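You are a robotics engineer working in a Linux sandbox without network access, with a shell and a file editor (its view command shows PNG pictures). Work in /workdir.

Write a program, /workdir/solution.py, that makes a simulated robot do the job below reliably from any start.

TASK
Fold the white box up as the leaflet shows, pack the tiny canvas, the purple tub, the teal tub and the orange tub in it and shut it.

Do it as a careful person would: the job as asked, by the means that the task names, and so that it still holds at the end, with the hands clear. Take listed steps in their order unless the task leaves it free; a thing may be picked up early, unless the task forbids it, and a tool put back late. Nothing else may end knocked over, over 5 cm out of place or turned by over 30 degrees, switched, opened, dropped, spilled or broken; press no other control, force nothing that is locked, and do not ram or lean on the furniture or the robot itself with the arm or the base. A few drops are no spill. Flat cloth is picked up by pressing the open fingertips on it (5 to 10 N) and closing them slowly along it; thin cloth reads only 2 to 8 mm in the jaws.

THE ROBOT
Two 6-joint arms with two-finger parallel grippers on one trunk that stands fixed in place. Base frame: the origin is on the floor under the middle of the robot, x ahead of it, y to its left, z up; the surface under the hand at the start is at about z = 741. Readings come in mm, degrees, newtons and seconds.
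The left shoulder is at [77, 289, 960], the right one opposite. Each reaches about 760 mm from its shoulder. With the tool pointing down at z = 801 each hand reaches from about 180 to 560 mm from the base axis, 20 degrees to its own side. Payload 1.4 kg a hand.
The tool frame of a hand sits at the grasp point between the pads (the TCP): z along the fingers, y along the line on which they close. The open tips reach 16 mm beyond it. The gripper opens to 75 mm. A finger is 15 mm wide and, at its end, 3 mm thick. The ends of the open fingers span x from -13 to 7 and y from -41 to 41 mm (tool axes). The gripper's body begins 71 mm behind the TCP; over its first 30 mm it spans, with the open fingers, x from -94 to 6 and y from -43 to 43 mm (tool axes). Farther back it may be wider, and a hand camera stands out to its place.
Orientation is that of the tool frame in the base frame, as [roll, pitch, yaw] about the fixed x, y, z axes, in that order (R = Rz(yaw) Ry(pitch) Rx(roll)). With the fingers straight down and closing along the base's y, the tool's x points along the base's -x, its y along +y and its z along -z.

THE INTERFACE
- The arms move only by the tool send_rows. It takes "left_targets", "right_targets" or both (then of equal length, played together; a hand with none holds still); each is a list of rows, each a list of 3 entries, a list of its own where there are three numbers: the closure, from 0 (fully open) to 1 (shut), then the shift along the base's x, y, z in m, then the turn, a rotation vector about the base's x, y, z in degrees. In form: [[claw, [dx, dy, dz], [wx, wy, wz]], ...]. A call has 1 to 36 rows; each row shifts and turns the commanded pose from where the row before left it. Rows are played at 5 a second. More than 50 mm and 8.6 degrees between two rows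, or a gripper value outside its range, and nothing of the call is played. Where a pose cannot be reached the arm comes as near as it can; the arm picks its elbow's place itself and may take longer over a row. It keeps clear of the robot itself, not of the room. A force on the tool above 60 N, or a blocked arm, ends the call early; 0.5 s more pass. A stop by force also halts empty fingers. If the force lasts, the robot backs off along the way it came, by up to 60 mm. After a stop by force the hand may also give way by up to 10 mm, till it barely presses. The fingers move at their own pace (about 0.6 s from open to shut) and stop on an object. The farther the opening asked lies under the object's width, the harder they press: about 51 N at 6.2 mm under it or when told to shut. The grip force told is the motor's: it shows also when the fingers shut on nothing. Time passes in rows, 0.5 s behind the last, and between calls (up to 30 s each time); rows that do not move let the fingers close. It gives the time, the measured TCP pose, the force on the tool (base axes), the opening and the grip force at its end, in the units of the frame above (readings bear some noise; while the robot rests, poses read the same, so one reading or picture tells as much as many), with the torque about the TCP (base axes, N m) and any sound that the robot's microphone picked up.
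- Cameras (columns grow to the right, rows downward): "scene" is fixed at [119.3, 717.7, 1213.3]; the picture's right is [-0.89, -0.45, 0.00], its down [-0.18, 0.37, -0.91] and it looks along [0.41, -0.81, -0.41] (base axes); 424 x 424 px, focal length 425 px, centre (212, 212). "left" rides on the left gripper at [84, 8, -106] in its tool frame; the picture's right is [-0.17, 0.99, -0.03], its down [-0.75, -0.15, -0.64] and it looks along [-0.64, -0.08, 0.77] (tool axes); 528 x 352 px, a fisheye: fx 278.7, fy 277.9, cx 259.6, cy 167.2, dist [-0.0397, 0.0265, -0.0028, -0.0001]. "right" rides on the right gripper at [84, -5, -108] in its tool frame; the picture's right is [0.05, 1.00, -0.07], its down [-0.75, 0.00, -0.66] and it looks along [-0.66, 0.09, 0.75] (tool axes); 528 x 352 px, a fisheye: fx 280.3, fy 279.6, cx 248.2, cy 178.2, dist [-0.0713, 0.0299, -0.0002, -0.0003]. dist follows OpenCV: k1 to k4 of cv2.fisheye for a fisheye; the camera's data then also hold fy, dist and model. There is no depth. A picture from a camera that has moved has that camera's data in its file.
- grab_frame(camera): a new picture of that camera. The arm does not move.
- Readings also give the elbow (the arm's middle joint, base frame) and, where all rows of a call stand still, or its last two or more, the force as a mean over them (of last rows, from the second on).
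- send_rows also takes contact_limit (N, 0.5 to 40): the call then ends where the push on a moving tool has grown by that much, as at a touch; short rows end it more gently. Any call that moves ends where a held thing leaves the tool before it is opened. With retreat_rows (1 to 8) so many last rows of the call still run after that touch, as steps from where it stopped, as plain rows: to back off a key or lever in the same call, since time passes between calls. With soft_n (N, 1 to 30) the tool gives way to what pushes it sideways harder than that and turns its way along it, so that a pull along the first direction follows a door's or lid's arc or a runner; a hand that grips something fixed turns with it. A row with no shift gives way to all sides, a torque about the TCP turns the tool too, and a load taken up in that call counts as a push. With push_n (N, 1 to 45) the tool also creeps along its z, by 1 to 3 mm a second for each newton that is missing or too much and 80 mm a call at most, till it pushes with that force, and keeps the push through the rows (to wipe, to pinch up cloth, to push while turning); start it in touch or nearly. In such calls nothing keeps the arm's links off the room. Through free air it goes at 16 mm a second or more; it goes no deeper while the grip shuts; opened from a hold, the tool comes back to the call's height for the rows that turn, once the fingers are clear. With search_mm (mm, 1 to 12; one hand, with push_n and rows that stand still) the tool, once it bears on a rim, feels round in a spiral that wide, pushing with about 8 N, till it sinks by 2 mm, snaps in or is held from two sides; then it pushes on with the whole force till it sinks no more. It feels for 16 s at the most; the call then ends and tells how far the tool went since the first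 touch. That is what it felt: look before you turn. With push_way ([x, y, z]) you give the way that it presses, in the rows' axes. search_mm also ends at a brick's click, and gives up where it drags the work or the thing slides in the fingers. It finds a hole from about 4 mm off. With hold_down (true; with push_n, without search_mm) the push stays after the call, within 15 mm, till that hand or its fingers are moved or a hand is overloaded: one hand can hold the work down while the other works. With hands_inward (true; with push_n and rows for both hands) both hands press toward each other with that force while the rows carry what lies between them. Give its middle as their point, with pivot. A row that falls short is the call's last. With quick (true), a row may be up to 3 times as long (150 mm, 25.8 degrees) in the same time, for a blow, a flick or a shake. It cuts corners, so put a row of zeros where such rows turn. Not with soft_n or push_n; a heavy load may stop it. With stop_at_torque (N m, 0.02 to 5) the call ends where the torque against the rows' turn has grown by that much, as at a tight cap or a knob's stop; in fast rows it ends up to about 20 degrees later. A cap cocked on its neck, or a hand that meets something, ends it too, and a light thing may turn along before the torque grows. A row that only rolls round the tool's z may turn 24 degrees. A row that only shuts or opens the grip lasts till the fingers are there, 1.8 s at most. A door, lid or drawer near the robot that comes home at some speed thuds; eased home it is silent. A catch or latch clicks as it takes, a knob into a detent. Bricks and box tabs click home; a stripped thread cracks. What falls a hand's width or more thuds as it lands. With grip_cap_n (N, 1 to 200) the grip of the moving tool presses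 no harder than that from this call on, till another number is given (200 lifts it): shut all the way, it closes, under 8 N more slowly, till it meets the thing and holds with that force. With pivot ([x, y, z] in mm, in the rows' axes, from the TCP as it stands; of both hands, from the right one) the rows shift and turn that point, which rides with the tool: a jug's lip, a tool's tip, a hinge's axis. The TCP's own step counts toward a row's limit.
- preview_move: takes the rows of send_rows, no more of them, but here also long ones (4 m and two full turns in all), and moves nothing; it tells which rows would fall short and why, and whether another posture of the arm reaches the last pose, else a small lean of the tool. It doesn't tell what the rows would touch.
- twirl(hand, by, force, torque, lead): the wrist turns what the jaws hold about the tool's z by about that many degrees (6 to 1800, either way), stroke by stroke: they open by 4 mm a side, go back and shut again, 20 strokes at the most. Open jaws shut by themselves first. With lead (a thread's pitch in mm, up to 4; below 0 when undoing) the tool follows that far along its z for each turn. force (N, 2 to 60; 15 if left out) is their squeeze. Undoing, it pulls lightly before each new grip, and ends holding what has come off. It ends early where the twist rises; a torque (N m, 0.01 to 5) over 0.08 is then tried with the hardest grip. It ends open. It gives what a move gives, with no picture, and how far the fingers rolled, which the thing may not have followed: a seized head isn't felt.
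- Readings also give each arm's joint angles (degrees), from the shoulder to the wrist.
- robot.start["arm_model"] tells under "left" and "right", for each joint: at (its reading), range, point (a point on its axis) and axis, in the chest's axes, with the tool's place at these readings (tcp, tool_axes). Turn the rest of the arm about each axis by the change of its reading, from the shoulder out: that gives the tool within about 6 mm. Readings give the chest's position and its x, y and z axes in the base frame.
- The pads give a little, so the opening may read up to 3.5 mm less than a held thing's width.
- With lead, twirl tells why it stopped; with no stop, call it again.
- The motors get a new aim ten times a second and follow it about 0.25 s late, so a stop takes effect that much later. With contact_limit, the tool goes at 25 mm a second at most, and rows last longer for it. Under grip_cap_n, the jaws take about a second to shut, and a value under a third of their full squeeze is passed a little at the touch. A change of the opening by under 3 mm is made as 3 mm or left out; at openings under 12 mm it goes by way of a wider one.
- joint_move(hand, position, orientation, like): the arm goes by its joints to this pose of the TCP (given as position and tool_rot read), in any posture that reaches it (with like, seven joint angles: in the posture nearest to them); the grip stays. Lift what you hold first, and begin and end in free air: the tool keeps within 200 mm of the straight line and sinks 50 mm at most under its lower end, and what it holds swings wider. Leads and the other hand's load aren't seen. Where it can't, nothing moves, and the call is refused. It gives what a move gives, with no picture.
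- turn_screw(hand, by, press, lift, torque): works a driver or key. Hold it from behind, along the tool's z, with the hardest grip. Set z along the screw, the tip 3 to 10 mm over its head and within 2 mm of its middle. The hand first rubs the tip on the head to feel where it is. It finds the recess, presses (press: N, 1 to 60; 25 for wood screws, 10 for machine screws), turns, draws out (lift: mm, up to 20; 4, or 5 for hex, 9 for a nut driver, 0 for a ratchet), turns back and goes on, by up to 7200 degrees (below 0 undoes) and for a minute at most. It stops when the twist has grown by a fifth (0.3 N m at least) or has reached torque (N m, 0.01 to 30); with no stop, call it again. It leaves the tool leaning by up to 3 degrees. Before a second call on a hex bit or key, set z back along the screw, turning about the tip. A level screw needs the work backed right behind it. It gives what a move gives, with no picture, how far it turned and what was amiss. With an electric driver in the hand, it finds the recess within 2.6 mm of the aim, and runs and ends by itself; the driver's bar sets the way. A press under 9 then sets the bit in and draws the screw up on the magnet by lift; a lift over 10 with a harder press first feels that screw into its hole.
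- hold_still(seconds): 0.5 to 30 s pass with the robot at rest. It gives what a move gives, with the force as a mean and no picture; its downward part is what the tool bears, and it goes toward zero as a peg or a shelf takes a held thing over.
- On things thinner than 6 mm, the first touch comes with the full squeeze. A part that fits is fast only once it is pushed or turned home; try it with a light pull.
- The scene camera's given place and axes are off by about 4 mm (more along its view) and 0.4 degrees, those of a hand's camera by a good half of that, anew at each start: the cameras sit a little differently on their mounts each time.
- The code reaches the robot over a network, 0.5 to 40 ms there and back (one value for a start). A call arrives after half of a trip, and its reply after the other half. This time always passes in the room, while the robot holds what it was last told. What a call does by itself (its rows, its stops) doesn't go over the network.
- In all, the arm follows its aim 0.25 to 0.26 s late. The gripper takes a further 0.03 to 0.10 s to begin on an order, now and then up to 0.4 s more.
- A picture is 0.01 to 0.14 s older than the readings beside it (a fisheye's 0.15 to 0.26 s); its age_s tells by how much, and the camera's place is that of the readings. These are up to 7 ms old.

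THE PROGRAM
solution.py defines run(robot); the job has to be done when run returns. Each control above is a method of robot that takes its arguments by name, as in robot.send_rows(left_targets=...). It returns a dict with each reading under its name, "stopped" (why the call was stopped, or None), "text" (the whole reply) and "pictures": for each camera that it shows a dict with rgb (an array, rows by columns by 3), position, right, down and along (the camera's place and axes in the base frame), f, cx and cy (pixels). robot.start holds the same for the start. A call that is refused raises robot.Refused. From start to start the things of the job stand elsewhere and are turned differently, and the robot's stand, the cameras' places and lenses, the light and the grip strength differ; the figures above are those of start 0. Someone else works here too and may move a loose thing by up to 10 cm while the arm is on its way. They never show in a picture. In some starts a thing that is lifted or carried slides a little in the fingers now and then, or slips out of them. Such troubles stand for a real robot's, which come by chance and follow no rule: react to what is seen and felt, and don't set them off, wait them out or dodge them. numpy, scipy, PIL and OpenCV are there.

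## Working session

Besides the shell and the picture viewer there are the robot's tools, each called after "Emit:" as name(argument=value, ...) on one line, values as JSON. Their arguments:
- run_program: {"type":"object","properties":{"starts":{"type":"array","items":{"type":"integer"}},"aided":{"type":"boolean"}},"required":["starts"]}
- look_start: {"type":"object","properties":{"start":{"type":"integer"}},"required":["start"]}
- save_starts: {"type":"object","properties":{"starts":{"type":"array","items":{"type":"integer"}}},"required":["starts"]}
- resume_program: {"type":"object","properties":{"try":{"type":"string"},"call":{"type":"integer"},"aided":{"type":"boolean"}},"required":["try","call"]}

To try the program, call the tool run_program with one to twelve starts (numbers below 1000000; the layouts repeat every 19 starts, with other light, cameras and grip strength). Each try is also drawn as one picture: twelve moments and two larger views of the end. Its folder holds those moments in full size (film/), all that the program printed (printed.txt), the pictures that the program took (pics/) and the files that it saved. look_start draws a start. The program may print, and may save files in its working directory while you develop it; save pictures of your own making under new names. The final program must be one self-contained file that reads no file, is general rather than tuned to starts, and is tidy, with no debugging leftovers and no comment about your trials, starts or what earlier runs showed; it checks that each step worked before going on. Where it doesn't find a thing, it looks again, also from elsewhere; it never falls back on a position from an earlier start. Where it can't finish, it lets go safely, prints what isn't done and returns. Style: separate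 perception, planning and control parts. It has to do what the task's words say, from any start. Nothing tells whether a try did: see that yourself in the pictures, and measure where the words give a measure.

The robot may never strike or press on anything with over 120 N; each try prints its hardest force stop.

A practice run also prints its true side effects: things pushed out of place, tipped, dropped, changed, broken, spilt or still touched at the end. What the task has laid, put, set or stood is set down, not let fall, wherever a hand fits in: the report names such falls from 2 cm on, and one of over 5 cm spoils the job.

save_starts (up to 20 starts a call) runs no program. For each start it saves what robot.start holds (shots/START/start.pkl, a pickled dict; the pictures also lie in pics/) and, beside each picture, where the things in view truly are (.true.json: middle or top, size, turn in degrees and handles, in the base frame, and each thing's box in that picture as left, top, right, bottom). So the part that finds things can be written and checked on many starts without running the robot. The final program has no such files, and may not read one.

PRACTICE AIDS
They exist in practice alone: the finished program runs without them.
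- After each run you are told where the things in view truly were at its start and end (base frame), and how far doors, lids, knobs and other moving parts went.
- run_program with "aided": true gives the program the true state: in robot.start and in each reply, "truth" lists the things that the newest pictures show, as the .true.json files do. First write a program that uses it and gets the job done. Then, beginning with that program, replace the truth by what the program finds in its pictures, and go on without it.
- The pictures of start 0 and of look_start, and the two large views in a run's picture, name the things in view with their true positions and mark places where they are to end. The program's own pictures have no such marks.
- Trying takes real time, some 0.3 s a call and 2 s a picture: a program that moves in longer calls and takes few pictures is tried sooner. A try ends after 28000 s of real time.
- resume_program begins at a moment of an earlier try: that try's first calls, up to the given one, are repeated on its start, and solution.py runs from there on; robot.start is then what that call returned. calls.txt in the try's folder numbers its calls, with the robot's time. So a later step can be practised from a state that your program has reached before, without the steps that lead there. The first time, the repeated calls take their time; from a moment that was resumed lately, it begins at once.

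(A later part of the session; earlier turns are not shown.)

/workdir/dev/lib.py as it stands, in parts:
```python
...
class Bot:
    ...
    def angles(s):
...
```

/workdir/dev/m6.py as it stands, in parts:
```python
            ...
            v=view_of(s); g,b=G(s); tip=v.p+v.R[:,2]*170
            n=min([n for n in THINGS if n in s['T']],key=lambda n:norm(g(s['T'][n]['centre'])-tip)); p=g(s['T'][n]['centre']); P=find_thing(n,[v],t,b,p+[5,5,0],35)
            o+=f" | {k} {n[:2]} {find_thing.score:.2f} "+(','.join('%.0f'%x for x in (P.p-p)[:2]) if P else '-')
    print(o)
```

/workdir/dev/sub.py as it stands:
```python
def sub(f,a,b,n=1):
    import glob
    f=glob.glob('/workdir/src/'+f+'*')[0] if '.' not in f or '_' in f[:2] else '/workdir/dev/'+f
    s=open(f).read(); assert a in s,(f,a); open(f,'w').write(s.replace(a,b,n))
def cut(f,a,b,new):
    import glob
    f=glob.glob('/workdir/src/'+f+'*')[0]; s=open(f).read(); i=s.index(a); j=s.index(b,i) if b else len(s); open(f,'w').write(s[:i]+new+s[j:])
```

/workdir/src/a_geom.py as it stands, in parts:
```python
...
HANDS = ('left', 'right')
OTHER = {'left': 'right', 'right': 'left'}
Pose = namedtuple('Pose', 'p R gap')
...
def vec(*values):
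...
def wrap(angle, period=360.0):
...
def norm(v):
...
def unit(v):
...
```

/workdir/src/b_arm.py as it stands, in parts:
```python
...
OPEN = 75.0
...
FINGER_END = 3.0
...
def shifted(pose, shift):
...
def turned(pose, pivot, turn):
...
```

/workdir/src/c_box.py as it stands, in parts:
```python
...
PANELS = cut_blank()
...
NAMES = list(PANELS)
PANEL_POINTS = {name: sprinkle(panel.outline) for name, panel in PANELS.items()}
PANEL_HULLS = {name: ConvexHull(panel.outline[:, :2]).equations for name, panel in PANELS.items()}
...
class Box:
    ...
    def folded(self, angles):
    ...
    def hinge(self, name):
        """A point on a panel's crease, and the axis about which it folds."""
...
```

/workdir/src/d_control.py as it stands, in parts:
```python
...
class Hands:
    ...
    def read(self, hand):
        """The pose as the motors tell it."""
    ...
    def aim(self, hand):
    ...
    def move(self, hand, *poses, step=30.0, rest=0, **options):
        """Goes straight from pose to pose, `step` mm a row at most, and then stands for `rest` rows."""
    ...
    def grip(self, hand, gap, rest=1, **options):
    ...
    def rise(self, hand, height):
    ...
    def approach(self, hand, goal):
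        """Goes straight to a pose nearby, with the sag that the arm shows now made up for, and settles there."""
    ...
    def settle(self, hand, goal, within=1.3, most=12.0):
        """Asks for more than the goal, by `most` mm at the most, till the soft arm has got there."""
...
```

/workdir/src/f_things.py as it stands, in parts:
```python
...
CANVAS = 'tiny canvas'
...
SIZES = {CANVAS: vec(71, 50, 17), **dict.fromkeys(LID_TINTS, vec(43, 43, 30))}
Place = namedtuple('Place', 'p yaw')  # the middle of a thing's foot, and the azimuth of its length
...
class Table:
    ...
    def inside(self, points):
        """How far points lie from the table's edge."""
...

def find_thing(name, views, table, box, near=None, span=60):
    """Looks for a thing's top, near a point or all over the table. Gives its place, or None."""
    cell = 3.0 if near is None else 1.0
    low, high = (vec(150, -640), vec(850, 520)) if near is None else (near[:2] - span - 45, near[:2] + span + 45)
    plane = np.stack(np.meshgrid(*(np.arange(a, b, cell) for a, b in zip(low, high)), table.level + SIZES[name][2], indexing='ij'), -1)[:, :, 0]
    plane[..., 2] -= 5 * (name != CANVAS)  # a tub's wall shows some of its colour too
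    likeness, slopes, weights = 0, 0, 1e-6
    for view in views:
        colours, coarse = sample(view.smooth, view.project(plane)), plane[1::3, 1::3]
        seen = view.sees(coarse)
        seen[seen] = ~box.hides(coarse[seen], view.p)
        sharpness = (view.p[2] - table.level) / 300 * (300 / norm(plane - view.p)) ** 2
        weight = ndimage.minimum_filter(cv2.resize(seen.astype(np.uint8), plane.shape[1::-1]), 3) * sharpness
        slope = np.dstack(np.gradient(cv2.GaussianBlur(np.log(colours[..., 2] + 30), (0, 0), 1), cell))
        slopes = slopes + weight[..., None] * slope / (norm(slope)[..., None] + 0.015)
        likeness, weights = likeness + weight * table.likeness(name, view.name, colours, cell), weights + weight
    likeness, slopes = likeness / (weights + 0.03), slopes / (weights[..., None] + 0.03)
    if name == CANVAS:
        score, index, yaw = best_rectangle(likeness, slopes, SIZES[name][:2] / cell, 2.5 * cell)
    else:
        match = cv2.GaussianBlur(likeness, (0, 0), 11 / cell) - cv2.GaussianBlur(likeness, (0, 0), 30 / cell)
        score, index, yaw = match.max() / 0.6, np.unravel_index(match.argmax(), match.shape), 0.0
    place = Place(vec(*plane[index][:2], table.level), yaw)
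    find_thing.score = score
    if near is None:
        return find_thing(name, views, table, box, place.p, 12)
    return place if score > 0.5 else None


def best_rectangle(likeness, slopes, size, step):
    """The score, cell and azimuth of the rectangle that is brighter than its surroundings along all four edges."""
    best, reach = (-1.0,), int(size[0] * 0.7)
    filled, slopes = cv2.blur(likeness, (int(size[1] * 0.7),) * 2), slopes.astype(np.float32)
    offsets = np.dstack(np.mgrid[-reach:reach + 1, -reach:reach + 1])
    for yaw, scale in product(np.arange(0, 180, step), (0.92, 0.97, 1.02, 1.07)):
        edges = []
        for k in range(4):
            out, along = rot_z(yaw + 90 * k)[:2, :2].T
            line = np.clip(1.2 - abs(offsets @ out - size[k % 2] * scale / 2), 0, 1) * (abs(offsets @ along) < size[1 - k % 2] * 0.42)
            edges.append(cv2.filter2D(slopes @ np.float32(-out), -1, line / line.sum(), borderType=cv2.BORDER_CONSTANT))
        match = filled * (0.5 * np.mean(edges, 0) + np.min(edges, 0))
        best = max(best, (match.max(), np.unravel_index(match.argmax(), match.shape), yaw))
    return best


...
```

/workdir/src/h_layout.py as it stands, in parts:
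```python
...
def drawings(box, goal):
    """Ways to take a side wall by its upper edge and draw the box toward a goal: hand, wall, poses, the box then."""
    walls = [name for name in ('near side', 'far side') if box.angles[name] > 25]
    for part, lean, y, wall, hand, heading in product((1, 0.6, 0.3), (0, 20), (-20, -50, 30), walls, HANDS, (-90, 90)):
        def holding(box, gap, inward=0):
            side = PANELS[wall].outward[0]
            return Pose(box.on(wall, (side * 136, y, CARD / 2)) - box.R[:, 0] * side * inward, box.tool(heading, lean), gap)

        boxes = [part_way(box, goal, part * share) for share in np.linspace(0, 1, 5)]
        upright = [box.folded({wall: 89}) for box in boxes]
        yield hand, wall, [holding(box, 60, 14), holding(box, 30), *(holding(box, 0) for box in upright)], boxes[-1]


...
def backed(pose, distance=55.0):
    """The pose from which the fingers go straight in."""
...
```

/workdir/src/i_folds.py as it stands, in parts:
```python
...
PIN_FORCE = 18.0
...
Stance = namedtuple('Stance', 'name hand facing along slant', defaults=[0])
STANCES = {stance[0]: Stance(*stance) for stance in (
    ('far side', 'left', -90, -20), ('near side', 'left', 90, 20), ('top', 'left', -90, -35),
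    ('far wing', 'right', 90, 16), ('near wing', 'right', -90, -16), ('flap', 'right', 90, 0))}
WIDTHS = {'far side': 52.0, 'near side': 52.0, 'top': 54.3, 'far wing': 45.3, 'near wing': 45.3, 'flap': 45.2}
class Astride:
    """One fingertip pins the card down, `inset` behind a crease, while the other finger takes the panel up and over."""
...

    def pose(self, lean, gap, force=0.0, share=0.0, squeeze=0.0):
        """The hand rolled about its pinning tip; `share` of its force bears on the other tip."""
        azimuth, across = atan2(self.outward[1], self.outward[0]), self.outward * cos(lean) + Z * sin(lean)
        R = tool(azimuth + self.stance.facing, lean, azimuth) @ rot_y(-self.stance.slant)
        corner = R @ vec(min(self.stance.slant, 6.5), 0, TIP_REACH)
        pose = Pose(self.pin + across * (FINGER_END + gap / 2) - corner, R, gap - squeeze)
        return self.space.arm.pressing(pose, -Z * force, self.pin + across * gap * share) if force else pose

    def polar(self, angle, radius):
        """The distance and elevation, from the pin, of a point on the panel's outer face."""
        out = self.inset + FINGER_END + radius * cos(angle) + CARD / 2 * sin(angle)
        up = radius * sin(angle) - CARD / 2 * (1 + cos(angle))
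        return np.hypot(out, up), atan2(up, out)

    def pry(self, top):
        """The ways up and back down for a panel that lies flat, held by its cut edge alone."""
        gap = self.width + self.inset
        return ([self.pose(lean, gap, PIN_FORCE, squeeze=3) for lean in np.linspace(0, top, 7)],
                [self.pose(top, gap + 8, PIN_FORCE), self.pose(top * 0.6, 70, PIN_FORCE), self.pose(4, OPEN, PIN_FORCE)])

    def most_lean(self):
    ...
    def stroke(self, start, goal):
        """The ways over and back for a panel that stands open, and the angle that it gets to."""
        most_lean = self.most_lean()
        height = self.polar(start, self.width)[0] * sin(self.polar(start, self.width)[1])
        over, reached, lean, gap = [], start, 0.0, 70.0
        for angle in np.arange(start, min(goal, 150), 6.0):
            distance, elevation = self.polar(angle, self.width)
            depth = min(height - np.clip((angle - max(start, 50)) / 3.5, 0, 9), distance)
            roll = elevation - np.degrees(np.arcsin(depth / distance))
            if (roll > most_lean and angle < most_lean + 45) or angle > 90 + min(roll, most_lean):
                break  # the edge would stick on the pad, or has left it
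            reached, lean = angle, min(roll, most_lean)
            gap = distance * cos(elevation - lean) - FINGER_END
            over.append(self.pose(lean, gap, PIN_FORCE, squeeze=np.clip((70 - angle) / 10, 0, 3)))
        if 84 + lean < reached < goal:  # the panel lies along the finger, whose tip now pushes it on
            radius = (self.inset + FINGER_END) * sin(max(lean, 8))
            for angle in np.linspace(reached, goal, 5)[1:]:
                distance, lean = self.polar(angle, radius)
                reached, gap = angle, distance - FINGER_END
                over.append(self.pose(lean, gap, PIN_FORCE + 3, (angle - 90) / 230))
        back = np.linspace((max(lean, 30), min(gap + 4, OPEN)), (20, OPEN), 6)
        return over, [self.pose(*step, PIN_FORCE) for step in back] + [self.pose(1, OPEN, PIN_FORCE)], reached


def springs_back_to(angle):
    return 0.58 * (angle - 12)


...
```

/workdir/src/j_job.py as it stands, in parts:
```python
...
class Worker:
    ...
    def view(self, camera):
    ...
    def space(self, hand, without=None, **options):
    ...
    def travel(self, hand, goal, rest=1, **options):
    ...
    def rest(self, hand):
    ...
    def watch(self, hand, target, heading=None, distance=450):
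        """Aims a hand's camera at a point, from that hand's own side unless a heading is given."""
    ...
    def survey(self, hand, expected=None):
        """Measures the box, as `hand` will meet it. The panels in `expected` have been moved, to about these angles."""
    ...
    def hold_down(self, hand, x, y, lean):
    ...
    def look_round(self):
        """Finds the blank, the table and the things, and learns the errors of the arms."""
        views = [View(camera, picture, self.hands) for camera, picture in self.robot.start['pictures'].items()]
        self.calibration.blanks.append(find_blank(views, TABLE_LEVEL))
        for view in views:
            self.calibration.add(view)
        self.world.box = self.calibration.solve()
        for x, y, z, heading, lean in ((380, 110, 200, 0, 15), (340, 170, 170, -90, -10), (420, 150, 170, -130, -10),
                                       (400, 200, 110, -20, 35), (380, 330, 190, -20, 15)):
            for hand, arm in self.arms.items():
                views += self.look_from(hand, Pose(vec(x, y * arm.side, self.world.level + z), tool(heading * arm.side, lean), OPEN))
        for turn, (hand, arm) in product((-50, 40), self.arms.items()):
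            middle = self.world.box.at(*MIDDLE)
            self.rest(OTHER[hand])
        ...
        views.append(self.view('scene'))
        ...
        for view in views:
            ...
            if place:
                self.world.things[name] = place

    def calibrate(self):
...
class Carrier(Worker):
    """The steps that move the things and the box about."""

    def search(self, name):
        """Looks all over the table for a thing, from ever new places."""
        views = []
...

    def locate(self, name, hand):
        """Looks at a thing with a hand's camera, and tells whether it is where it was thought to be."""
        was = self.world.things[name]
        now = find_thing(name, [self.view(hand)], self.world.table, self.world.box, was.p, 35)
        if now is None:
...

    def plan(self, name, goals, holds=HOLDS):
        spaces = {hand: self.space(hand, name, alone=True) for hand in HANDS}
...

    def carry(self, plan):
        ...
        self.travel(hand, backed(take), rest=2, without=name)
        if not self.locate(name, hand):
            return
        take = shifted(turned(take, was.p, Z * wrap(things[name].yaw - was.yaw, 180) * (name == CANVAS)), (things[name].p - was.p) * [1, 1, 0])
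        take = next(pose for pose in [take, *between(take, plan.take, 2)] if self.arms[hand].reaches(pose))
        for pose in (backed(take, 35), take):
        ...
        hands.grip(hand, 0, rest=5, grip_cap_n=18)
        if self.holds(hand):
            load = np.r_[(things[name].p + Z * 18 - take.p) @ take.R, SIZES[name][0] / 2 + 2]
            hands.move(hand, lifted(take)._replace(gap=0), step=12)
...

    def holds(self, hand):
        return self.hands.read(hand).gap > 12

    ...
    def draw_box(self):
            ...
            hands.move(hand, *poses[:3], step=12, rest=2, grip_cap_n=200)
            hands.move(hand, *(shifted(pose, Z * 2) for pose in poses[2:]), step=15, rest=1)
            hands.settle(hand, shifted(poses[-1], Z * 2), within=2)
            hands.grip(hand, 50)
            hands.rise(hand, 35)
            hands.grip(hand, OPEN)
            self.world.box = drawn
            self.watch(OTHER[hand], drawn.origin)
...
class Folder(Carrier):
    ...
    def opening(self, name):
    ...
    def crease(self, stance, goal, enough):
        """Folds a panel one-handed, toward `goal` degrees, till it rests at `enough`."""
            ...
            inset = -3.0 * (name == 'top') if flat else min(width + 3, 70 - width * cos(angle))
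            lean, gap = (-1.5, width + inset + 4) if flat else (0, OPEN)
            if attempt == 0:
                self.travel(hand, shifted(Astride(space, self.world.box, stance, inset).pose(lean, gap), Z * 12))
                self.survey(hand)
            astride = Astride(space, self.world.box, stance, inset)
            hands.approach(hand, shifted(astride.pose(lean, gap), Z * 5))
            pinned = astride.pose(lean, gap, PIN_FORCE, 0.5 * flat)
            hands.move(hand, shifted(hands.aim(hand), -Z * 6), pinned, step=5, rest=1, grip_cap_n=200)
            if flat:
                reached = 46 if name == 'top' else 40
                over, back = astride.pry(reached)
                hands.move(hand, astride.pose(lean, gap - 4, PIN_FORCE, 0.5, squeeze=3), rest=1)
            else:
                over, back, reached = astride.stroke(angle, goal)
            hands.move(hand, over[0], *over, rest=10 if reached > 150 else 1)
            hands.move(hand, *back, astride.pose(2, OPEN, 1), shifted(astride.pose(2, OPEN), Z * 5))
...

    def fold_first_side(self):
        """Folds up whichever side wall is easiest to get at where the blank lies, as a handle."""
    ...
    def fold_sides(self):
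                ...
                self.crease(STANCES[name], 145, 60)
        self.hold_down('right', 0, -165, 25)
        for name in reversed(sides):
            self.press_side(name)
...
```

View /workdir/v/s.png

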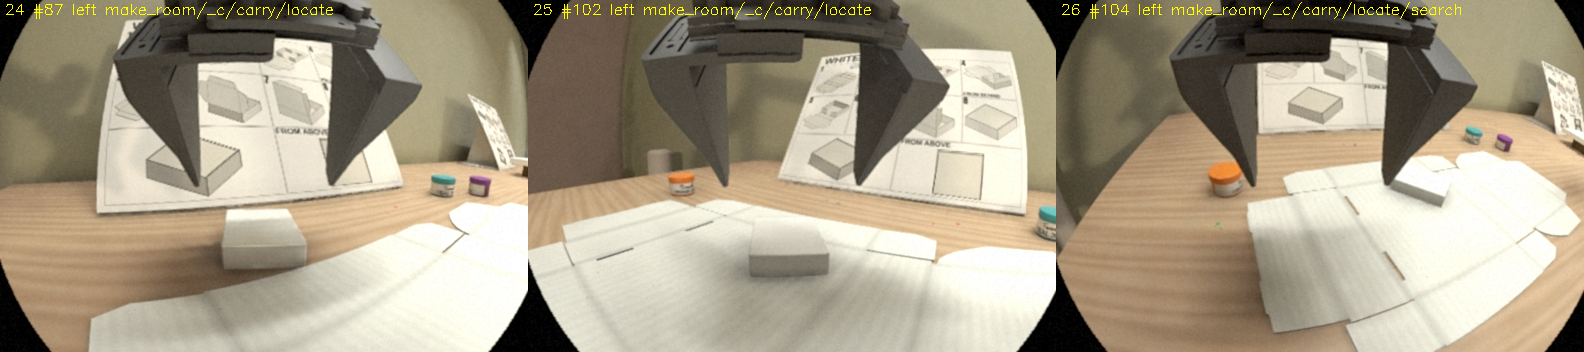

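```bash
cd /workdir/dev && python3 - <<'E'
from sub import *
sub('f','''def find_thing(name, views, table, box, near=None, span=60):
    """Looks for a thing's top, near a point or all over the table. Gives its place, or None."""''','''def find_thing(name, views, table, box):
    """Looks all over the table for a thing. Gives its place, or None."""
    rough, _ = match_thing(name, views, table, box)
    place, score = match_thing(name, views, table, box, rough.p, 12)
    return place if score > 0.5 else None


def match_thing(name, views, table, box, near=None, span=35):
    """The place that looks most like a thing's top, near a point or anywhere, and how much it does (about 0 to 1)."""''')
cut('f',"    place = Place(vec(*plane[index]","def best_rect","    return Place(vec(*plane[index][:2], table.level), yaw), score\n\n\n")
cut('j',"        was = self.world.things[name]\n        now = find","    def plan(self",'''        was, view = self.world.things[name], self.view(hand)
        now, score = match_thing(name, [view], self.world.table, self.world.box, was.p)
        sight = now.p + Z * SIZES[name][2] - view.p
        away, doubt = unit(sight * [1, 1, 0]), 5 * norm(sight[:2]) / abs(sight[2])  # a flat view tells distance poorly
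        now = now._replace(p=now.p - away * 0.7 * np.clip((now.p - was.p) @ away, -doubt, doubt))
        unmoved = norm(now.p - was.p) < 16 and (name != CANVAS or abs(wrap(now.yaw - was.yaw, 180)) < 12)
        if score < (0.22 if unmoved else 0.5):
            self.search(name)
            return False
        self.world.things[name] = now
        return unmoved

''')
sub('h',"[holding(box, 60, 14), holding(box, 30), *(holding(box, 0) for box in upright)], boxes[-1]","[holding(box, 60, 14), holding(box, 30), *(holding(box, 0) for box in upright), holding(drawn, 60, 14)], drawn")
sub('h',"        upright = [box.folded({wall: 89}) for box in boxes]\n","        upright, drawn = [box.folded({wall: 89}) for box in boxes], boxes[-1].folded({wall: max(box.angles[wall], 50)})\n")
cut('j',"            hands.move(hand, *(shifted(pose, Z * 2) for pose in poses[2:])","            hands.rise(hand, 35)\n            hands.grip(hand, OPEN)\n            self.world.box = drawn","""            hands.move(hand, *(shifted(pose, Z * 2) for pose in poses[2:-1]), step=15, rest=1)
            hands.settle(hand, shifted(poses[-2], Z * 2), within=2)
            hands.move(hand, poses[-1], step=8, rest=1)
""")
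cut('j',"            lean, gap = (-1.5, width + inset + 4)","            else:\n                over, back, reached","""            if attempt == 0:
                self.travel(hand, shifted(Astride(space, self.world.box, stance, inset).landing(flat), Z * 12))
                self.survey(hand)
            astride = Astride(space, self.world.box, stance, inset)
            hands.approach(hand, shifted(astride.landing(flat), Z * 5))
            hands.move(hand, shifted(hands.aim(hand), -Z * 6), astride.landing(flat, PIN_FORCE), step=5, rest=1, grip_cap_n=200)
            if flat:
                reached = 46 if name == 'top' else 40
                over, back = astride.pry(reached)
                hands.move(hand, over.pop(0), rest=1)
""")
sub('i','''    def polar(self''','''    def landing(self, flat, force=0.0):
        """Both fingertips down, with room to spare on either side of a panel that lies flat."""
        return self.pose(-1.5, self.width + self.inset + 8, force, 0.5, back=3) if flat else self.pose(0, OPEN, force)

    def polar(self''')
sub('i',"share=0.0, squeeze=0.0):","share=0.0, squeeze=0.0, back=0.0):")
sub('i',"pose = Pose(self.pin + across * (FINGER_END + gap / 2) - corner","pose = Pose(self.pin + across * (FINGER_END + gap / 2 - back) - corner")
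sub('i',"return ([self.pose(lean, gap, PIN_FORCE, squeeze=3) for lean in np.linspace(0, top, 7)],","return ([self.pose(lean, gap, PIN_FORCE, 0.5 * (lean < 0), 3.5) for lean in (-1.5, *np.linspace(0, top, 7))],")
sub('m6.py',"P=find_thing(n,[v],t,b,p+[5,5,0],35)","P,sc=match_thing(n,[v],t,b,p+[5,5,0])")
sub('m6.py',"find_thing.score","sc")
# stance choice shared by all sides
cut('j',"    def fold_first_side(self):","        self.hold_down('right', 0, -165, 25)\n        for name in reversed",'''    def side_stance(self, names, hands):
        spaces = {hand: self.space(hand, alone=True) for hand in hands}
        return max(side_stances(names, hands), key=lambda stance: ease(spaces[stance.hand], self.world, stance))

    def fold_first_side(self):
        """Folds up whichever side wall is easiest to get at where the blank lies, as a handle."""
        box = self.world.box
        stance = self.side_stance([name for name in SIDES if box.angles[name] > 8] or SIDES, HANDS)
        self.rest(stance.hand)
        self.watch(OTHER[stance.hand], box.hinge(stance.name)[0])
        self.crease(stance, 145, 32)

    def fold_sides(self):
        for name in reversed(SIDES):
            if self.opening(name) < 60:
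                self.watch('right', self.world.box.origin)
                self.crease(self.side_stance([name], ['left']), 145, 60)
''')
sub('j',"for name in reversed(sides):","for name in SIDES:")
sub('i',"    ('far side', 'left', -90, -20), ('near side', 'left', 90, 20), ('top', 'left', -90, -35),\n    ('far wing'","    ('top', 'left', -90, -35), ('far wing'")
sub('i',"def springs_back_to",'''def side_stances(names, hands):
    return [Stance(name, hand, 90 * PANELS[name].outward[0] * (1 if hand == 'right' else -1), along, slant)
            for name, hand, along, slant in product(names, hands, (0, 45, -45), (0, 12, 24))]


def ease(space, world, stance):
    """How well a stance suits: it leaves room, lets the hand roll far and is plain."""
    prying, stroking = (Astride(space, world.box, stance, inset) for inset in (0, 19))
    poses = [prying.landing(True), prying.pose(40, 60), prying.pose(40, 60, PIN_FORCE), shifted(stroking.landing(False), Z * 70)]
    room = min(world.table.inside(prying.pin) - 15, *map(space.fit, poses))
    return 0.5 * min(room, 40) + 5 * min(room, 10) + min(stroking.most_lean(), 52) - 0.25 * stance.slant - 0.05 * abs(stance.along)


def springs_back_to''')
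sub('c',"PANEL_POINTS = ","SIDES = ('far side', 'near side')\nPANEL_POINTS = ")
sub('h',"in ('near side', 'far side') if","in SIDES if")
E
python3 m6.py 57:15;  ./dr | sed -E 's/\| (purp|teal|tiny|oran)[^|]*//g'; ./mk y.py
```

```text
57:15 | 18 te 0.77 -8,-3 | 19 te 0.95 -2,-1 | 20 or 1.00 -1,0 | 21 or 0.98 3,-3 | 22 pu 0.83 -13,-6 | 23 pu 0.90 7,-1 | 24 ti 1.06 -1,0 | 25 ti 0.33 22,6 | 32 ti 0.33 -7,-4 | 39 ti 0.30 41,-23 | 43 ti 0.34 48,44 | 50 ti 0.34 41,-24 | 54 ti 0.37 49,43 | 61 ti 0.34 -9,-6 | 65 ti 0.39 -9,-6 | 69 ti 0.38 38,54
0 | calls | 330 | work 395,65,741 box 419,14,741 | * fs l -45 24 56 | * ns l 0 24 44 | * fs l -45 12 56 | * top l -35 0 52 | * nw r -16 0 40 | * fw r 16 0 56 | * flap r 0 0 52 | END #330 t0 real 16
call 93 arm gap 99 body 2 [246.7 107.9 776.2] [ 370.3 -181.5  946.4] ['_cr2', 'crease', 'move', 'move_both']
1 | calls | 323 | work 370,65,750 box 263,86,750 | * fs l 45 0 40 | * ns l 45 24 48 | * top l -35 0 52 | * nw r -16 0 44 | * fw r 16 0 56 | * flap r 0 0 52 | END #323 t0 real 19
2 | calls | 305 | work 385,65,749 box 409,265,749 | * fs l -45 0 56 | * ns l 0 24 48 | * fs l -45 12 56 | * top l -35 0 52 | * nw r -16 0 40 | * fw r 16 0 56 | * flap r 0 0 52 | END #305 t0 real 12
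4 | calls | 323 | work 370,65,741 box 393,187,741 | * ns l 0 0 48 | * fs l 0 0 56 | * top l -35 0 52 | * nw r -16 0 44 | * fw r 16 0 56 | * flap r 0 0 56 | END #323 t0 real 14
call 75 arm gap 99 body 3 [246.4  62.3 759.7] [ 370.3 -181.4  929.4] ['_cr2', 'crease', 'move', 'move_both']
5 | calls | 318 | work 370,65,733 box 395,99,733 | * fs l 0 0 56 | * ns l 0 24 52 | * fs l -45 12 56 | * top l -35 0 56 | * nw r -16 0 44 | * fw r 16 0 56 | * flap r 0 0 56 | END #318 t0 real 12
7 | calls | 79 | work 370,65,742 box 257,-149,742 | * fs r -45 0 28 | ERR #79 k0 Trouble('the far side does not stay folded') fold_first_side:1618 _cr2:1893 crease:1586
9 | calls | 317 | work 395,65,745 box 419,12,745 | * fs r 0 24 56 | * ns l 0 24 44 | * fs l -45 12 56 | * top l -35 0 52 | * nw r -16 0 40 | * fw r 16 0 56 | * flap r 0 0 52 | END #317 t0 real 14
10 | calls | 330 | work 395,65,733 box 406,57,733 | * fs l -45 12 56 | * ns l 0 24 44 | * fs l -45 12 56 | * top l -35 0 52 | * nw r -16 0 40 | * fw r 16 0 56 | * flap r 0 0 52 | END #330 t0 real 14
call 87 arm gap 99 body 3 [246.4  62.4 763.7] [ 370.3 -181.4  933.4] ['_cr2', 'crease', 'move', 'move_both']
13 | calls | 328 | work 370,65,737 box 336,-132,737 | * fs r 0 0 56 | * ns l 0 24 48 | * fs l -45 12 56 | * top l -35 0 56 | * nw r -16 0 44 | * fw r 16 0 56 | * flap r 0 0 56 | END #328 t0 real 16
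15 | calls | 104 | work 395,65,743 box 472,23,743 | * ns r -45 24 36 | ERR #104 k0 Trouble('the near side does not stay folded') fold_first_side:1618 _cr2:1893 crease:1586
call 95 arm gap 99 body -2 [241.4  62.4 769.7] [ 365.3 -181.5  939.4] ['_cr2', 'crease', 'move', 'move_both']
16 | calls | 337 | work 365,65,743 box 272,103,743 | * fs l 0 0 40 | * ns l 0 24 52 | * fs l -45 12 56 | * top l -35 0 56 | * nw r -16 0 44 | * fw r 16 0 56 | * flap r 0 0 56 | END #337 t0 real 18
call 76 arm gap 99 body 3 [246.4  62.4 763.7] [ 370.3 -181.4  933.4] ['_cr2', 'crease', 'move', 'move_both']
17 | calls | 317 | work 370,65,737 box 394,122,737 | * fs l 0 0 56 | * ns l 0 24 48 | * fs l -45 12 56 | * top l -35 0 56 | * nw r -16 0 44 | * fw r 16 0 56 | * flap r 0 0 56 | END #317 t0 real 12
```

```bash
cd /workdir/dev && python3 - <<'E'
from sub import *
sub('i',"angle < most_lean + 45","angle < most_lean + 34")
cut('j',"    def locate(self, name, hand):","    def plan(self",'''    def spot(self, name, hand):
        """Where a hand's camera sees a thing, near the place that it is thought to have; or None."""
        was, view = self.world.things[name], self.view(hand)
        now, score = match_thing(name, [view], self.world.table, self.world.box, was.p)
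        sight = now.p + Z * SIZES[name][2] - view.p
        away, doubt = unit(sight * [1, 1, 0]), 5 * norm(sight[:2]) / abs(sight[2])  # a flat view tells distance poorly
        return now._replace(p=now.p - away * 0.7 * np.clip((now.p - was.p) @ away, -doubt, doubt)) if score > 0.5 else None

''')
cut('j',"        if not self.locate(name, hand):","        take = next(","""        # The white canvas on the white card can't be told from one side; a search just before has seen it from many.
        now, self.just_found = self.spot(name, hand) or (was if name == self.just_found else None), None
        if now is None:
            return self.search(name)
        things[name], shift, turn = now, (now.p - was.p) * [1, 1, 0], wrap(now.yaw - was.yaw, 180) * (name == CANVAS)
        if norm(shift) > 16 or abs(turn) > 12:
            return
        take = shifted(turned(take, was.p, Z * turn), shift)
""")
cut('j',"        if self.holds(hand):\n            for z in (8, 0):","    def holds(","""        arrived = self.holds(hand)
        for z in (8, 0) if arrived else ():
            hands.approach(hand, shifted(put, Z * z)._replace(gap=0))
            arrived, things[name] = self.holds(hand), goal
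        hands.grip(hand, min(hands.read(hand).gap + 14, OPEN), grip_cap_n=200)
        hands.move(hand, backed(hands.aim(hand), 70), step=25)
        hands.grip(hand, OPEN)
        now = self.spot(name, hand)
        if now is None and not arrived:
            return self.search(name)
        things[name] = now or goal

""")
sub('j',"                self.world.things[name] = place\n                return","                self.world.things[name], self.just_found = place, name\n                return")
sub('j','''    """The steps that move the things and the box about."""
''','''    """The steps that move the things and the box about."""

    just_found = None
''')
sub('i',"prying.pose(40, 60, PIN_FORCE), shifted(stroking.landing(False), Z * 70)]","prying.pose(40, 60, PIN_FORCE), prying.pose(0, OPEN),\n             shifted(stroking.landing(False), Z * 70)]")
E
./dr | sed -E 's/\| (purp|teal|tiny|oran)[^|]*//g; s/\| \* top.*flap r 0 0 5.//'; echo "TRACE=['fold_first_side'];PICS=True;SHOW=SIDES" > /tmp/st.py; ./mk y.py /tmp/st.py
```

```text
0 | calls | 2 | work 395,65,741 box 419,14,741 | ERR #2 k0 AttributeError("'NoneType' object has no attribute 'smooth'") make_room:1509 _c:1870 carry:1455 spot:1439 match_thing:910
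1 | calls | 2 | work 370,65,750 box 263,86,750 | ERR #2 k0 AttributeError("'NoneType' object has no attribute 'smooth'") make_room:1509 _c:1870 carry:1455 spot:1439 match_thing:910
2 | calls | 2 | work 385,65,749 box 409,265,749 | ERR #2 k0 AttributeError("'NoneType' object has no attribute 'smooth'") make_room:1509 _c:1870 carry:1455 spot:1439 match_thing:910
4 | calls | 2 | work 370,65,741 box 393,187,741 | ERR #2 k0 AttributeError("'NoneType' object has no attribute 'smooth'") make_room:1509 _c:1870 carry:1455 spot:1439 match_thing:910
5 | calls | 2 | work 370,65,733 box 395,99,733 | ERR #2 k0 AttributeError("'NoneType' object has no attribute 'smooth'") make_room:1509 _c:1870 carry:1455 spot:1439 match_thing:910
7 | calls | 2 | work 370,65,742 box 257,-149,742 | ERR #2 k0 AttributeError("'NoneType' object has no attribute 'smooth'") make_room:1509 _c:1870 carry:1455 spot:1439 match_thing:910
9 | calls | 2 | work 395,65,745 box 419,12,745 | ERR #2 k0 AttributeError("'NoneType' object has no attribute 'smooth'") make_room:1509 _c:1870 carry:1455 spot:1439 match_thing:910
10 | calls | 2 | work 395,65,733 box 406,57,733 | ERR #2 k0 AttributeError("'NoneType' object has no attribute 'smooth'") make_room:1509 _c:1870 carry:1455 spot:1439 match_thing:910
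13 | calls | 2 | work 370,65,737 box 336,-132,737 | ERR #2 k0 AttributeError("'NoneType' object has no attribute 'smooth'") make_room:1509 _c:1870 carry:1455 spot:1439 match_thing:910
15 | calls | 2 | work 395,65,743 box 472,23,743 | ERR #2 k0 AttributeError("'NoneType' object has no attribute 'smooth'") make_room:1509 _c:1870 carry:1455 spot:1439 match_thing:910
16 | calls | 2 | work 365,65,743 box 272,103,743 | ERR #2 k0 AttributeError("'NoneType' object has no attribute 'smooth'") make_room:1509 _c:1870 carry:1455 spot:1439 match_thing:910
17 | calls | 2 | work 370,65,737 box 394,122,737 | ERR #2 k0 AttributeError("'NoneType' object has no attribute 'smooth'") make_room:1509 _c:1870 carry:1455 spot:1439 match_thing:910
```

Emit:
run_program(starts=[7,15,11], aided=true)

```text
start 7: the program ran to its end; ended at 381 s after 244 calls; force stops 0; side effects: kit box is still touched; kit box right side is still touched; picture: runs/059_start7/film.png
truly, at the start (base frame, mm): white box middle [257.0, -149.0, 743.0], turned 143.0 degrees; tiny canvas middle [497.0, -185.0, 751.0], turned 129.0 degrees; white box inside top [257.0, -150.0, 744.0], turned 143.0 degrees; purple tub middle [473.0, 0.0, 756.0], turned -131.0 degrees; teal tub middle [590.0, 111.0, 756.0], turned -110.0 degrees; orange tub middle [528.0, 29.0, 756.0], turned -56.0 degrees; white box inner wall middle [355.0, -20.0, 743.0], turned to -0.0 degrees (shut 90.0, open 0.0); white box right front ear middle [233.0, 3.0, 743.0], turned to -0.0 degrees (shut 90.0, open 0.0); white box wall top middle [338.0, -42.0, 743.0], turned to -0.0 degrees (shut 90.0, open 0.0); white box left side middle [347.0, -217.0, 743.0], turned to -0.0 degrees (shut 90.0, open 0.0); white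 box front wall middle [321.0, -65.0, 743.0], turned to -0.0 degrees (shut 90.0, open 0.0); white box left back ear middle [283.0, -300.0, 743.0], turned to 0.0 degrees (shut 90.0, open 0.0); white box back wall middle [194.0, -234.0, 743.0], turned to -0.0 degrees (shut 90.0, open 0.0); white box left front ear middle [411.0, -132.0, 743.0], turned to -0.0 degrees (shut 90.0, open 0.0); white box right side middle [168.0, -82.0, 743.0], turned to -0.0 degrees (shut 90.0, open 0.0); white box left lid wing middle [212.0, -380.0, 743.0], turned to 0.0 degrees (shut 90.0, open 0.0)
truly, at the end (base frame, mm): white box middle [354.0, 68.0, 743.0], turned 180.0 degrees; tiny canvas middle [451.0, -386.0, 751.0], turned 167.0 degrees; white box inside top [354.0, 67.0, 744.0], turned 180.0 degrees; purple tub middle [557.0, 202.0, 756.0], turned -107.0 degrees; teal tub middle [590.0, 111.0, 756.0], turned -110.0 degrees; white box right side middle [242.0, 69.0, 745.0], turned to 6.0 degrees (shut 90.0, open 0.0); white box right back ear middle [242.0, -36.0, 746.0], turned to 1.2 degrees (shut 90.0, open 0.0); white box right front ear middle [243.0, 175.0, 745.0], turned to 0.0 degrees (shut 90.0, open 0.0); white box back wall middle [354.0, -38.0, 743.0], turned to 0.0 degrees (shut 90.0, open 0.0); white box front wall middle [355.0, 174.0, 743.0], turned to 0.1 degrees (shut 90.0, open 0.0); white box wall top middle [355.0, 202.0, 743.0], turned to -0.1 degrees (shut 90.0, open 0.0); white box lid middle [353.0, -140.0, 743.0], turned to -0.0 degrees (shut 90.0, open 0.0); white box lid flap middle [353.0, -237.0, 743.0], turned to 0.1 degrees (shut 90.0, open 0.0); white box inner wall middle [355.0, 230.0, 743.0], turned to -0.0 degrees (shut 90.0, open 0.0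); white box right lid wing middle [250.0, -143.0, 743.0], turned to 0.2 degrees (shut 90.0, open 0.0); white box left lid wing middle [456.0, -144.0, 744.0], turned to 0.4 degrees (shut 90.0, open 0.0)
truly, parts that move: white box inner wall turns from 90 (shut) to 0 (open) degrees: -0 at the start, -0.1 to -0 on the way, -0 at the end; white box right front ear turns from 90 (shut) to 0 (open) degrees: -0 at the start, -0 to 0.1 on the way, 0 at the end; white box wall top turns from 90 (shut) to 0 (open) degrees: -0 at the start, -0.1 to -0 on the way, -0.1 at the end; white box left side turns from 90 (shut) to 0 (open) degrees: -0 at the start, -0 to 90.9 on the way, 51.2 at the end; white box front wall turns from 90 (shut) to 0 (open) degrees: -0 at the start, -0 to 0.3 on the way, 0.1 at the end; white box left back ear turns from 90 (shut) to 0 (open) degrees: 0 at the start, 0 to 0 on the way, 0 at the end; white box back wall turns from 90 (shut) to 0 (open) degrees: -0 at the start, -0 to 1.5 on the way, 0 at the end; white box left front ear turns from 90 (shut) to 0 (open) degrees: -0 at the start, -0 to -0 on the way, 0 at the end

start 15: the program ran to its end; ended at 317 s after 200 calls; force stops 0; side effects: kit box is still touched; picture: runs/059_start15/film.png
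truly, at the start (base frame, mm): white box middle [472.0, 23.0, 744.0], turned 175.0 degrees; tiny canvas middle [656.0, 30.0, 752.0], turned -28.0 degrees; white box inside top [472.0, 22.0, 745.0], turned 175.0 degrees; purple tub middle [658.0, -52.0, 758.0], turned 112.0 degrees; teal tub middle [659.0, -138.0, 758.0], turned -110.0 degrees; orange tub middle [662.0, 207.0, 758.0], turned -11.0 degrees; white box right front ear middle [370.0, 138.0, 744.0], turned to -0.0 degrees (shut 90.0, open 0.0); white box right back ear middle [352.0, -73.0, 744.0], turned to 0.0 degrees (shut 90.0, open 0.0); white box right lid wing middle [352.0, -179.0, 744.0], turned to 0.0 degrees (shut 90.0, open 0.0); white box right side middle [360.0, 32.0, 744.0], turned to -0.0 degrees (shut 90.0, open 0.0); white box lid middle [455.0, -184.0, 744.0], turned to 0.0 degrees (shut 90.0, open 0.0); white box back wall middle [463.0, -83.0, 744.0], turned to -0.0 degrees (shut 90.0, open 0.0); white box front wall middle [481.0, 128.0, 744.0], turned to -0.0 degrees (shut 90.0, open 0.0); white box wall top middle [483.0, 156.0, 744.0], turned to -0.0 degrees (shut 90.0, open 0.0); white box inner wall middle [486.0, 184.0, 744.0], turned to -0.0 degrees (shut 90.0, open 0.0); white box lid flap middle [447.0, -282.0, 744.0], turned to 0.0 degrees (shut 90.0, open 0.0)
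truly, at the end (base frame, mm): white box middle [540.0, 28.0, 744.0], turned 176.0 degrees; tiny canvas middle [482.0, -389.0, 752.0], turned -10.0 degrees; white box inside top [540.0, 26.0, 745.0], turned 176.0 degrees; purple tub middle [578.0, -342.0, 758.0], turned 85.0 degrees; orange tub middle [609.0, 232.0, 758.0], turned -7.0 degrees; white box right side middle [430.0, 36.0, 753.0], turned to 20.7 degrees (shut 90.0, open 0.0); white box right back ear middle [423.0, -69.0, 754.0], turned to 1.3 degrees (shut 90.0, open 0.0); white box back wall middle [532.0, -78.0, 744.0], turned to 0.1 degrees (shut 90.0, open 0.0); white box right front ear middle [438.0, 142.0, 754.0], turned to 1.1 degrees (shut 90.0, open 0.0); white box right lid wing middle [422.0, -176.0, 745.0], turned to 1.4 degrees (shut 90.0, open 0.0); white box front wall middle [547.0, 133.0, 744.0], turned to 0.3 degrees (shut 90.0, open 0.0); white box lid middle [525.0, -180.0, 744.0], turned to -0.1 degrees (shut 90.0, open 0.0); white box wall top middle [549.0, 161.0, 744.0], turned to 0.0 degrees (shut 90.0, open 0.0); white box left side middle [652.0, 19.0, 744.0], turned to 0.2 degrees (shut 90.0, open 0.0); white box left back ear middle [644.0, -85.0, 744.0], turned to 0.1 degrees (shut 90.0, open 0.0); white box inner wall middle [552.0, 189.0, 745.0], turned to 0.0 degrees (shut 90.0, open 0.0)
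truly, parts that move: white box right front ear turns from 90 (shut) to 0 (open) degrees: -0 at the start, -0 to 1.1 on the way, 1.1 at the end; white box right back ear turns from 90 (shut) to 0 (open) degrees: 0 at the start, 0 to 1.3 on the way, 1.3 at the end; white box right lid wing turns from 90 (shut) to 0 (open) degrees: 0 at the start, 0 to 1.4 on the way, 1.4 at the end; white box right side turns from 90 (shut) to 0 (open) degrees: -0 at the start, -0 to 72.9 on the way, 20.7 at the end; white box lid turns from 90 (shut) to 0 (open) degrees: 0 at the start, -0.1 to 0 on the way, -0.1 at the end; white box back wall turns from 90 (shut) to 0 (open) degrees: -0 at the start, -0 to 0.6 on the way, 0.1 at the end; white box front wall turns from 90 (shut) to 0 (open) degrees: -0 at the start, -0 to 0.3 on the way, 0.3 at the end; white box wall top turns from 90 (shut) to 0 (open) degrees: -0 at the start, -0 to -0 on the way, 0 at the end

start 11: the program ran to its end; ended at 352 s after 217 calls; force stops 0; side effects: kit box right side is still touched; picture: runs/059_start11/film.png
truly, at the start (base frame, mm): white box middle [379.0, 136.0, 748.0], turned -178.0 degrees; tiny canvas middle [520.0, -329.0, 756.0], turned -7.0 degrees; white box inside top [380.0, 135.0, 749.0], turned -178.0 degrees; purple tub middle [561.0, 151.0, 763.0], turned 79.0 degrees; teal tub middle [564.0, -135.0, 763.0], turned 59.0 degrees; orange tub middle [572.0, 44.0, 763.0], turned -57.0 degrees; white box right side middle [267.0, 133.0, 748.0], turned to -0.0 degrees (shut 90.0, open 0.0); white box right back ear middle [271.0, 28.0, 748.0], turned to 0.0 degrees (shut 90.0, open 0.0); white box back wall middle [382.0, 30.0, 748.0], turned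 to -0.0 degrees (shut 90.0, open 0.0); white box right front ear middle [265.0, 239.0, 748.0], turned to -0.0 degrees (shut 90.0, open 0.0); white box front wall middle [376.0, 242.0, 748.0], turned to -0.0 degrees (shut 90.0, open 0.0); white box right lid wing middle [283.0, -78.0, 748.0], turned to 0.0 degrees (shut 90.0, open 0.0); white box lid flap middle [388.0, -170.0, 748.0], turned to 0.0 degrees (shut 90.0, open 0.0); white box wall top middle [376.0, 270.0, 748.0], turned to -0.0 degrees (shut 90.0, open 0.0); white box lid middle [385.0, -72.0, 748.0], turned to 0.0 degrees (shut 90.0, open 0.0); white box left side middle [492.0, 139.0, 748.0], turned to -0.0 degrees (shut 90.0, open 0.0)
truly, at the end (base frame, mm): white box middle [364.0, 66.0, 753.0], turned -180.0 degrees; tiny canvas middle [520.0, -329.0, 756.0], turned -7.0 degrees; white box inside top [364.0, 65.0, 754.0], turned -180.0 degrees; purple tub middle [568.0, 199.0, 763.0], turned 85.0 degrees; teal tub middle [577.0, -138.0, 763.0], turned 59.0 degrees; orange tub middle [572.0, 44.0, 763.0], turned -57.0 degrees; white box right side middle [252.0, 65.0, 749.0], turned to 5.3 degrees (shut 90.0, open 0.0); white box right back ear middle [254.0, -40.0, 749.0], turned to 0.1 degrees (shut 90.0, open 0.0); white box right front ear middle [252.0, 172.0, 749.0], turned to 0.4 degrees (shut 90.0, open 0.0); white box back wall middle [365.0, -40.0, 753.0], turned to 1.0 degrees (shut 90.0, open 0.0); white box front wall middle [364.0, 172.0, 753.0], turned to 0.2 degrees (shut 90.0, open 0.0); white box wall top middle [363.0, 200.0, 753.0], turned to -0.0 degrees (shut 90.0, open 0.0); white box lid middle [366.0, -142.0, 755.0], turned to -0.0 degrees (shut 90.0, open 0.0); white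 box lid flap middle [367.0, -240.0, 756.0], turned to 0.0 degrees (shut 90.0, open 0.0); white box inner wall middle [363.0, 228.0, 753.0], turned to -0.0 degrees (shut 90.0, open 0.0); white box right lid wing middle [263.0, -146.0, 750.0], turned to 0.6 degrees (shut 90.0, open 0.0)
truly, parts that move: white box right side turns from 90 (shut) to 0 (open) degrees: -0 at the start, -0 to 12.7 on the way, 5.3 at the end; white box right back ear turns from 90 (shut) to 0 (open) degrees: 0 at the start, 0 to 0.1 on the way, 0.1 at the end; white box back wall turns from 90 (shut) to 0 (open) degrees: -0 at the start, -0.6 to 1 on the way, 1 at the end; white box right front ear turns from 90 (shut) to 0 (open) degrees: -0 at the start, -0 to 0.4 on the way, 0.4 at the end; white box front wall turns from 90 (shut) to 0 (open) degrees: -0 at the start, -0 to 0.4 on the way, 0.2 at the end; white box right lid wing turns from 90 (shut) to 0 (open) degrees: 0 at the start, 0 to 0.6 on the way, 0.6 at the end; white box lid flap turns from 90 (shut) to 0 (open) degrees: 0 at the start, 0 to 0 on the way, 0 at the end; white box wall top turns from 90 (shut) to 0 (open) degrees: -0 at the start, -0 to -0 on the way, -0 at the end
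```

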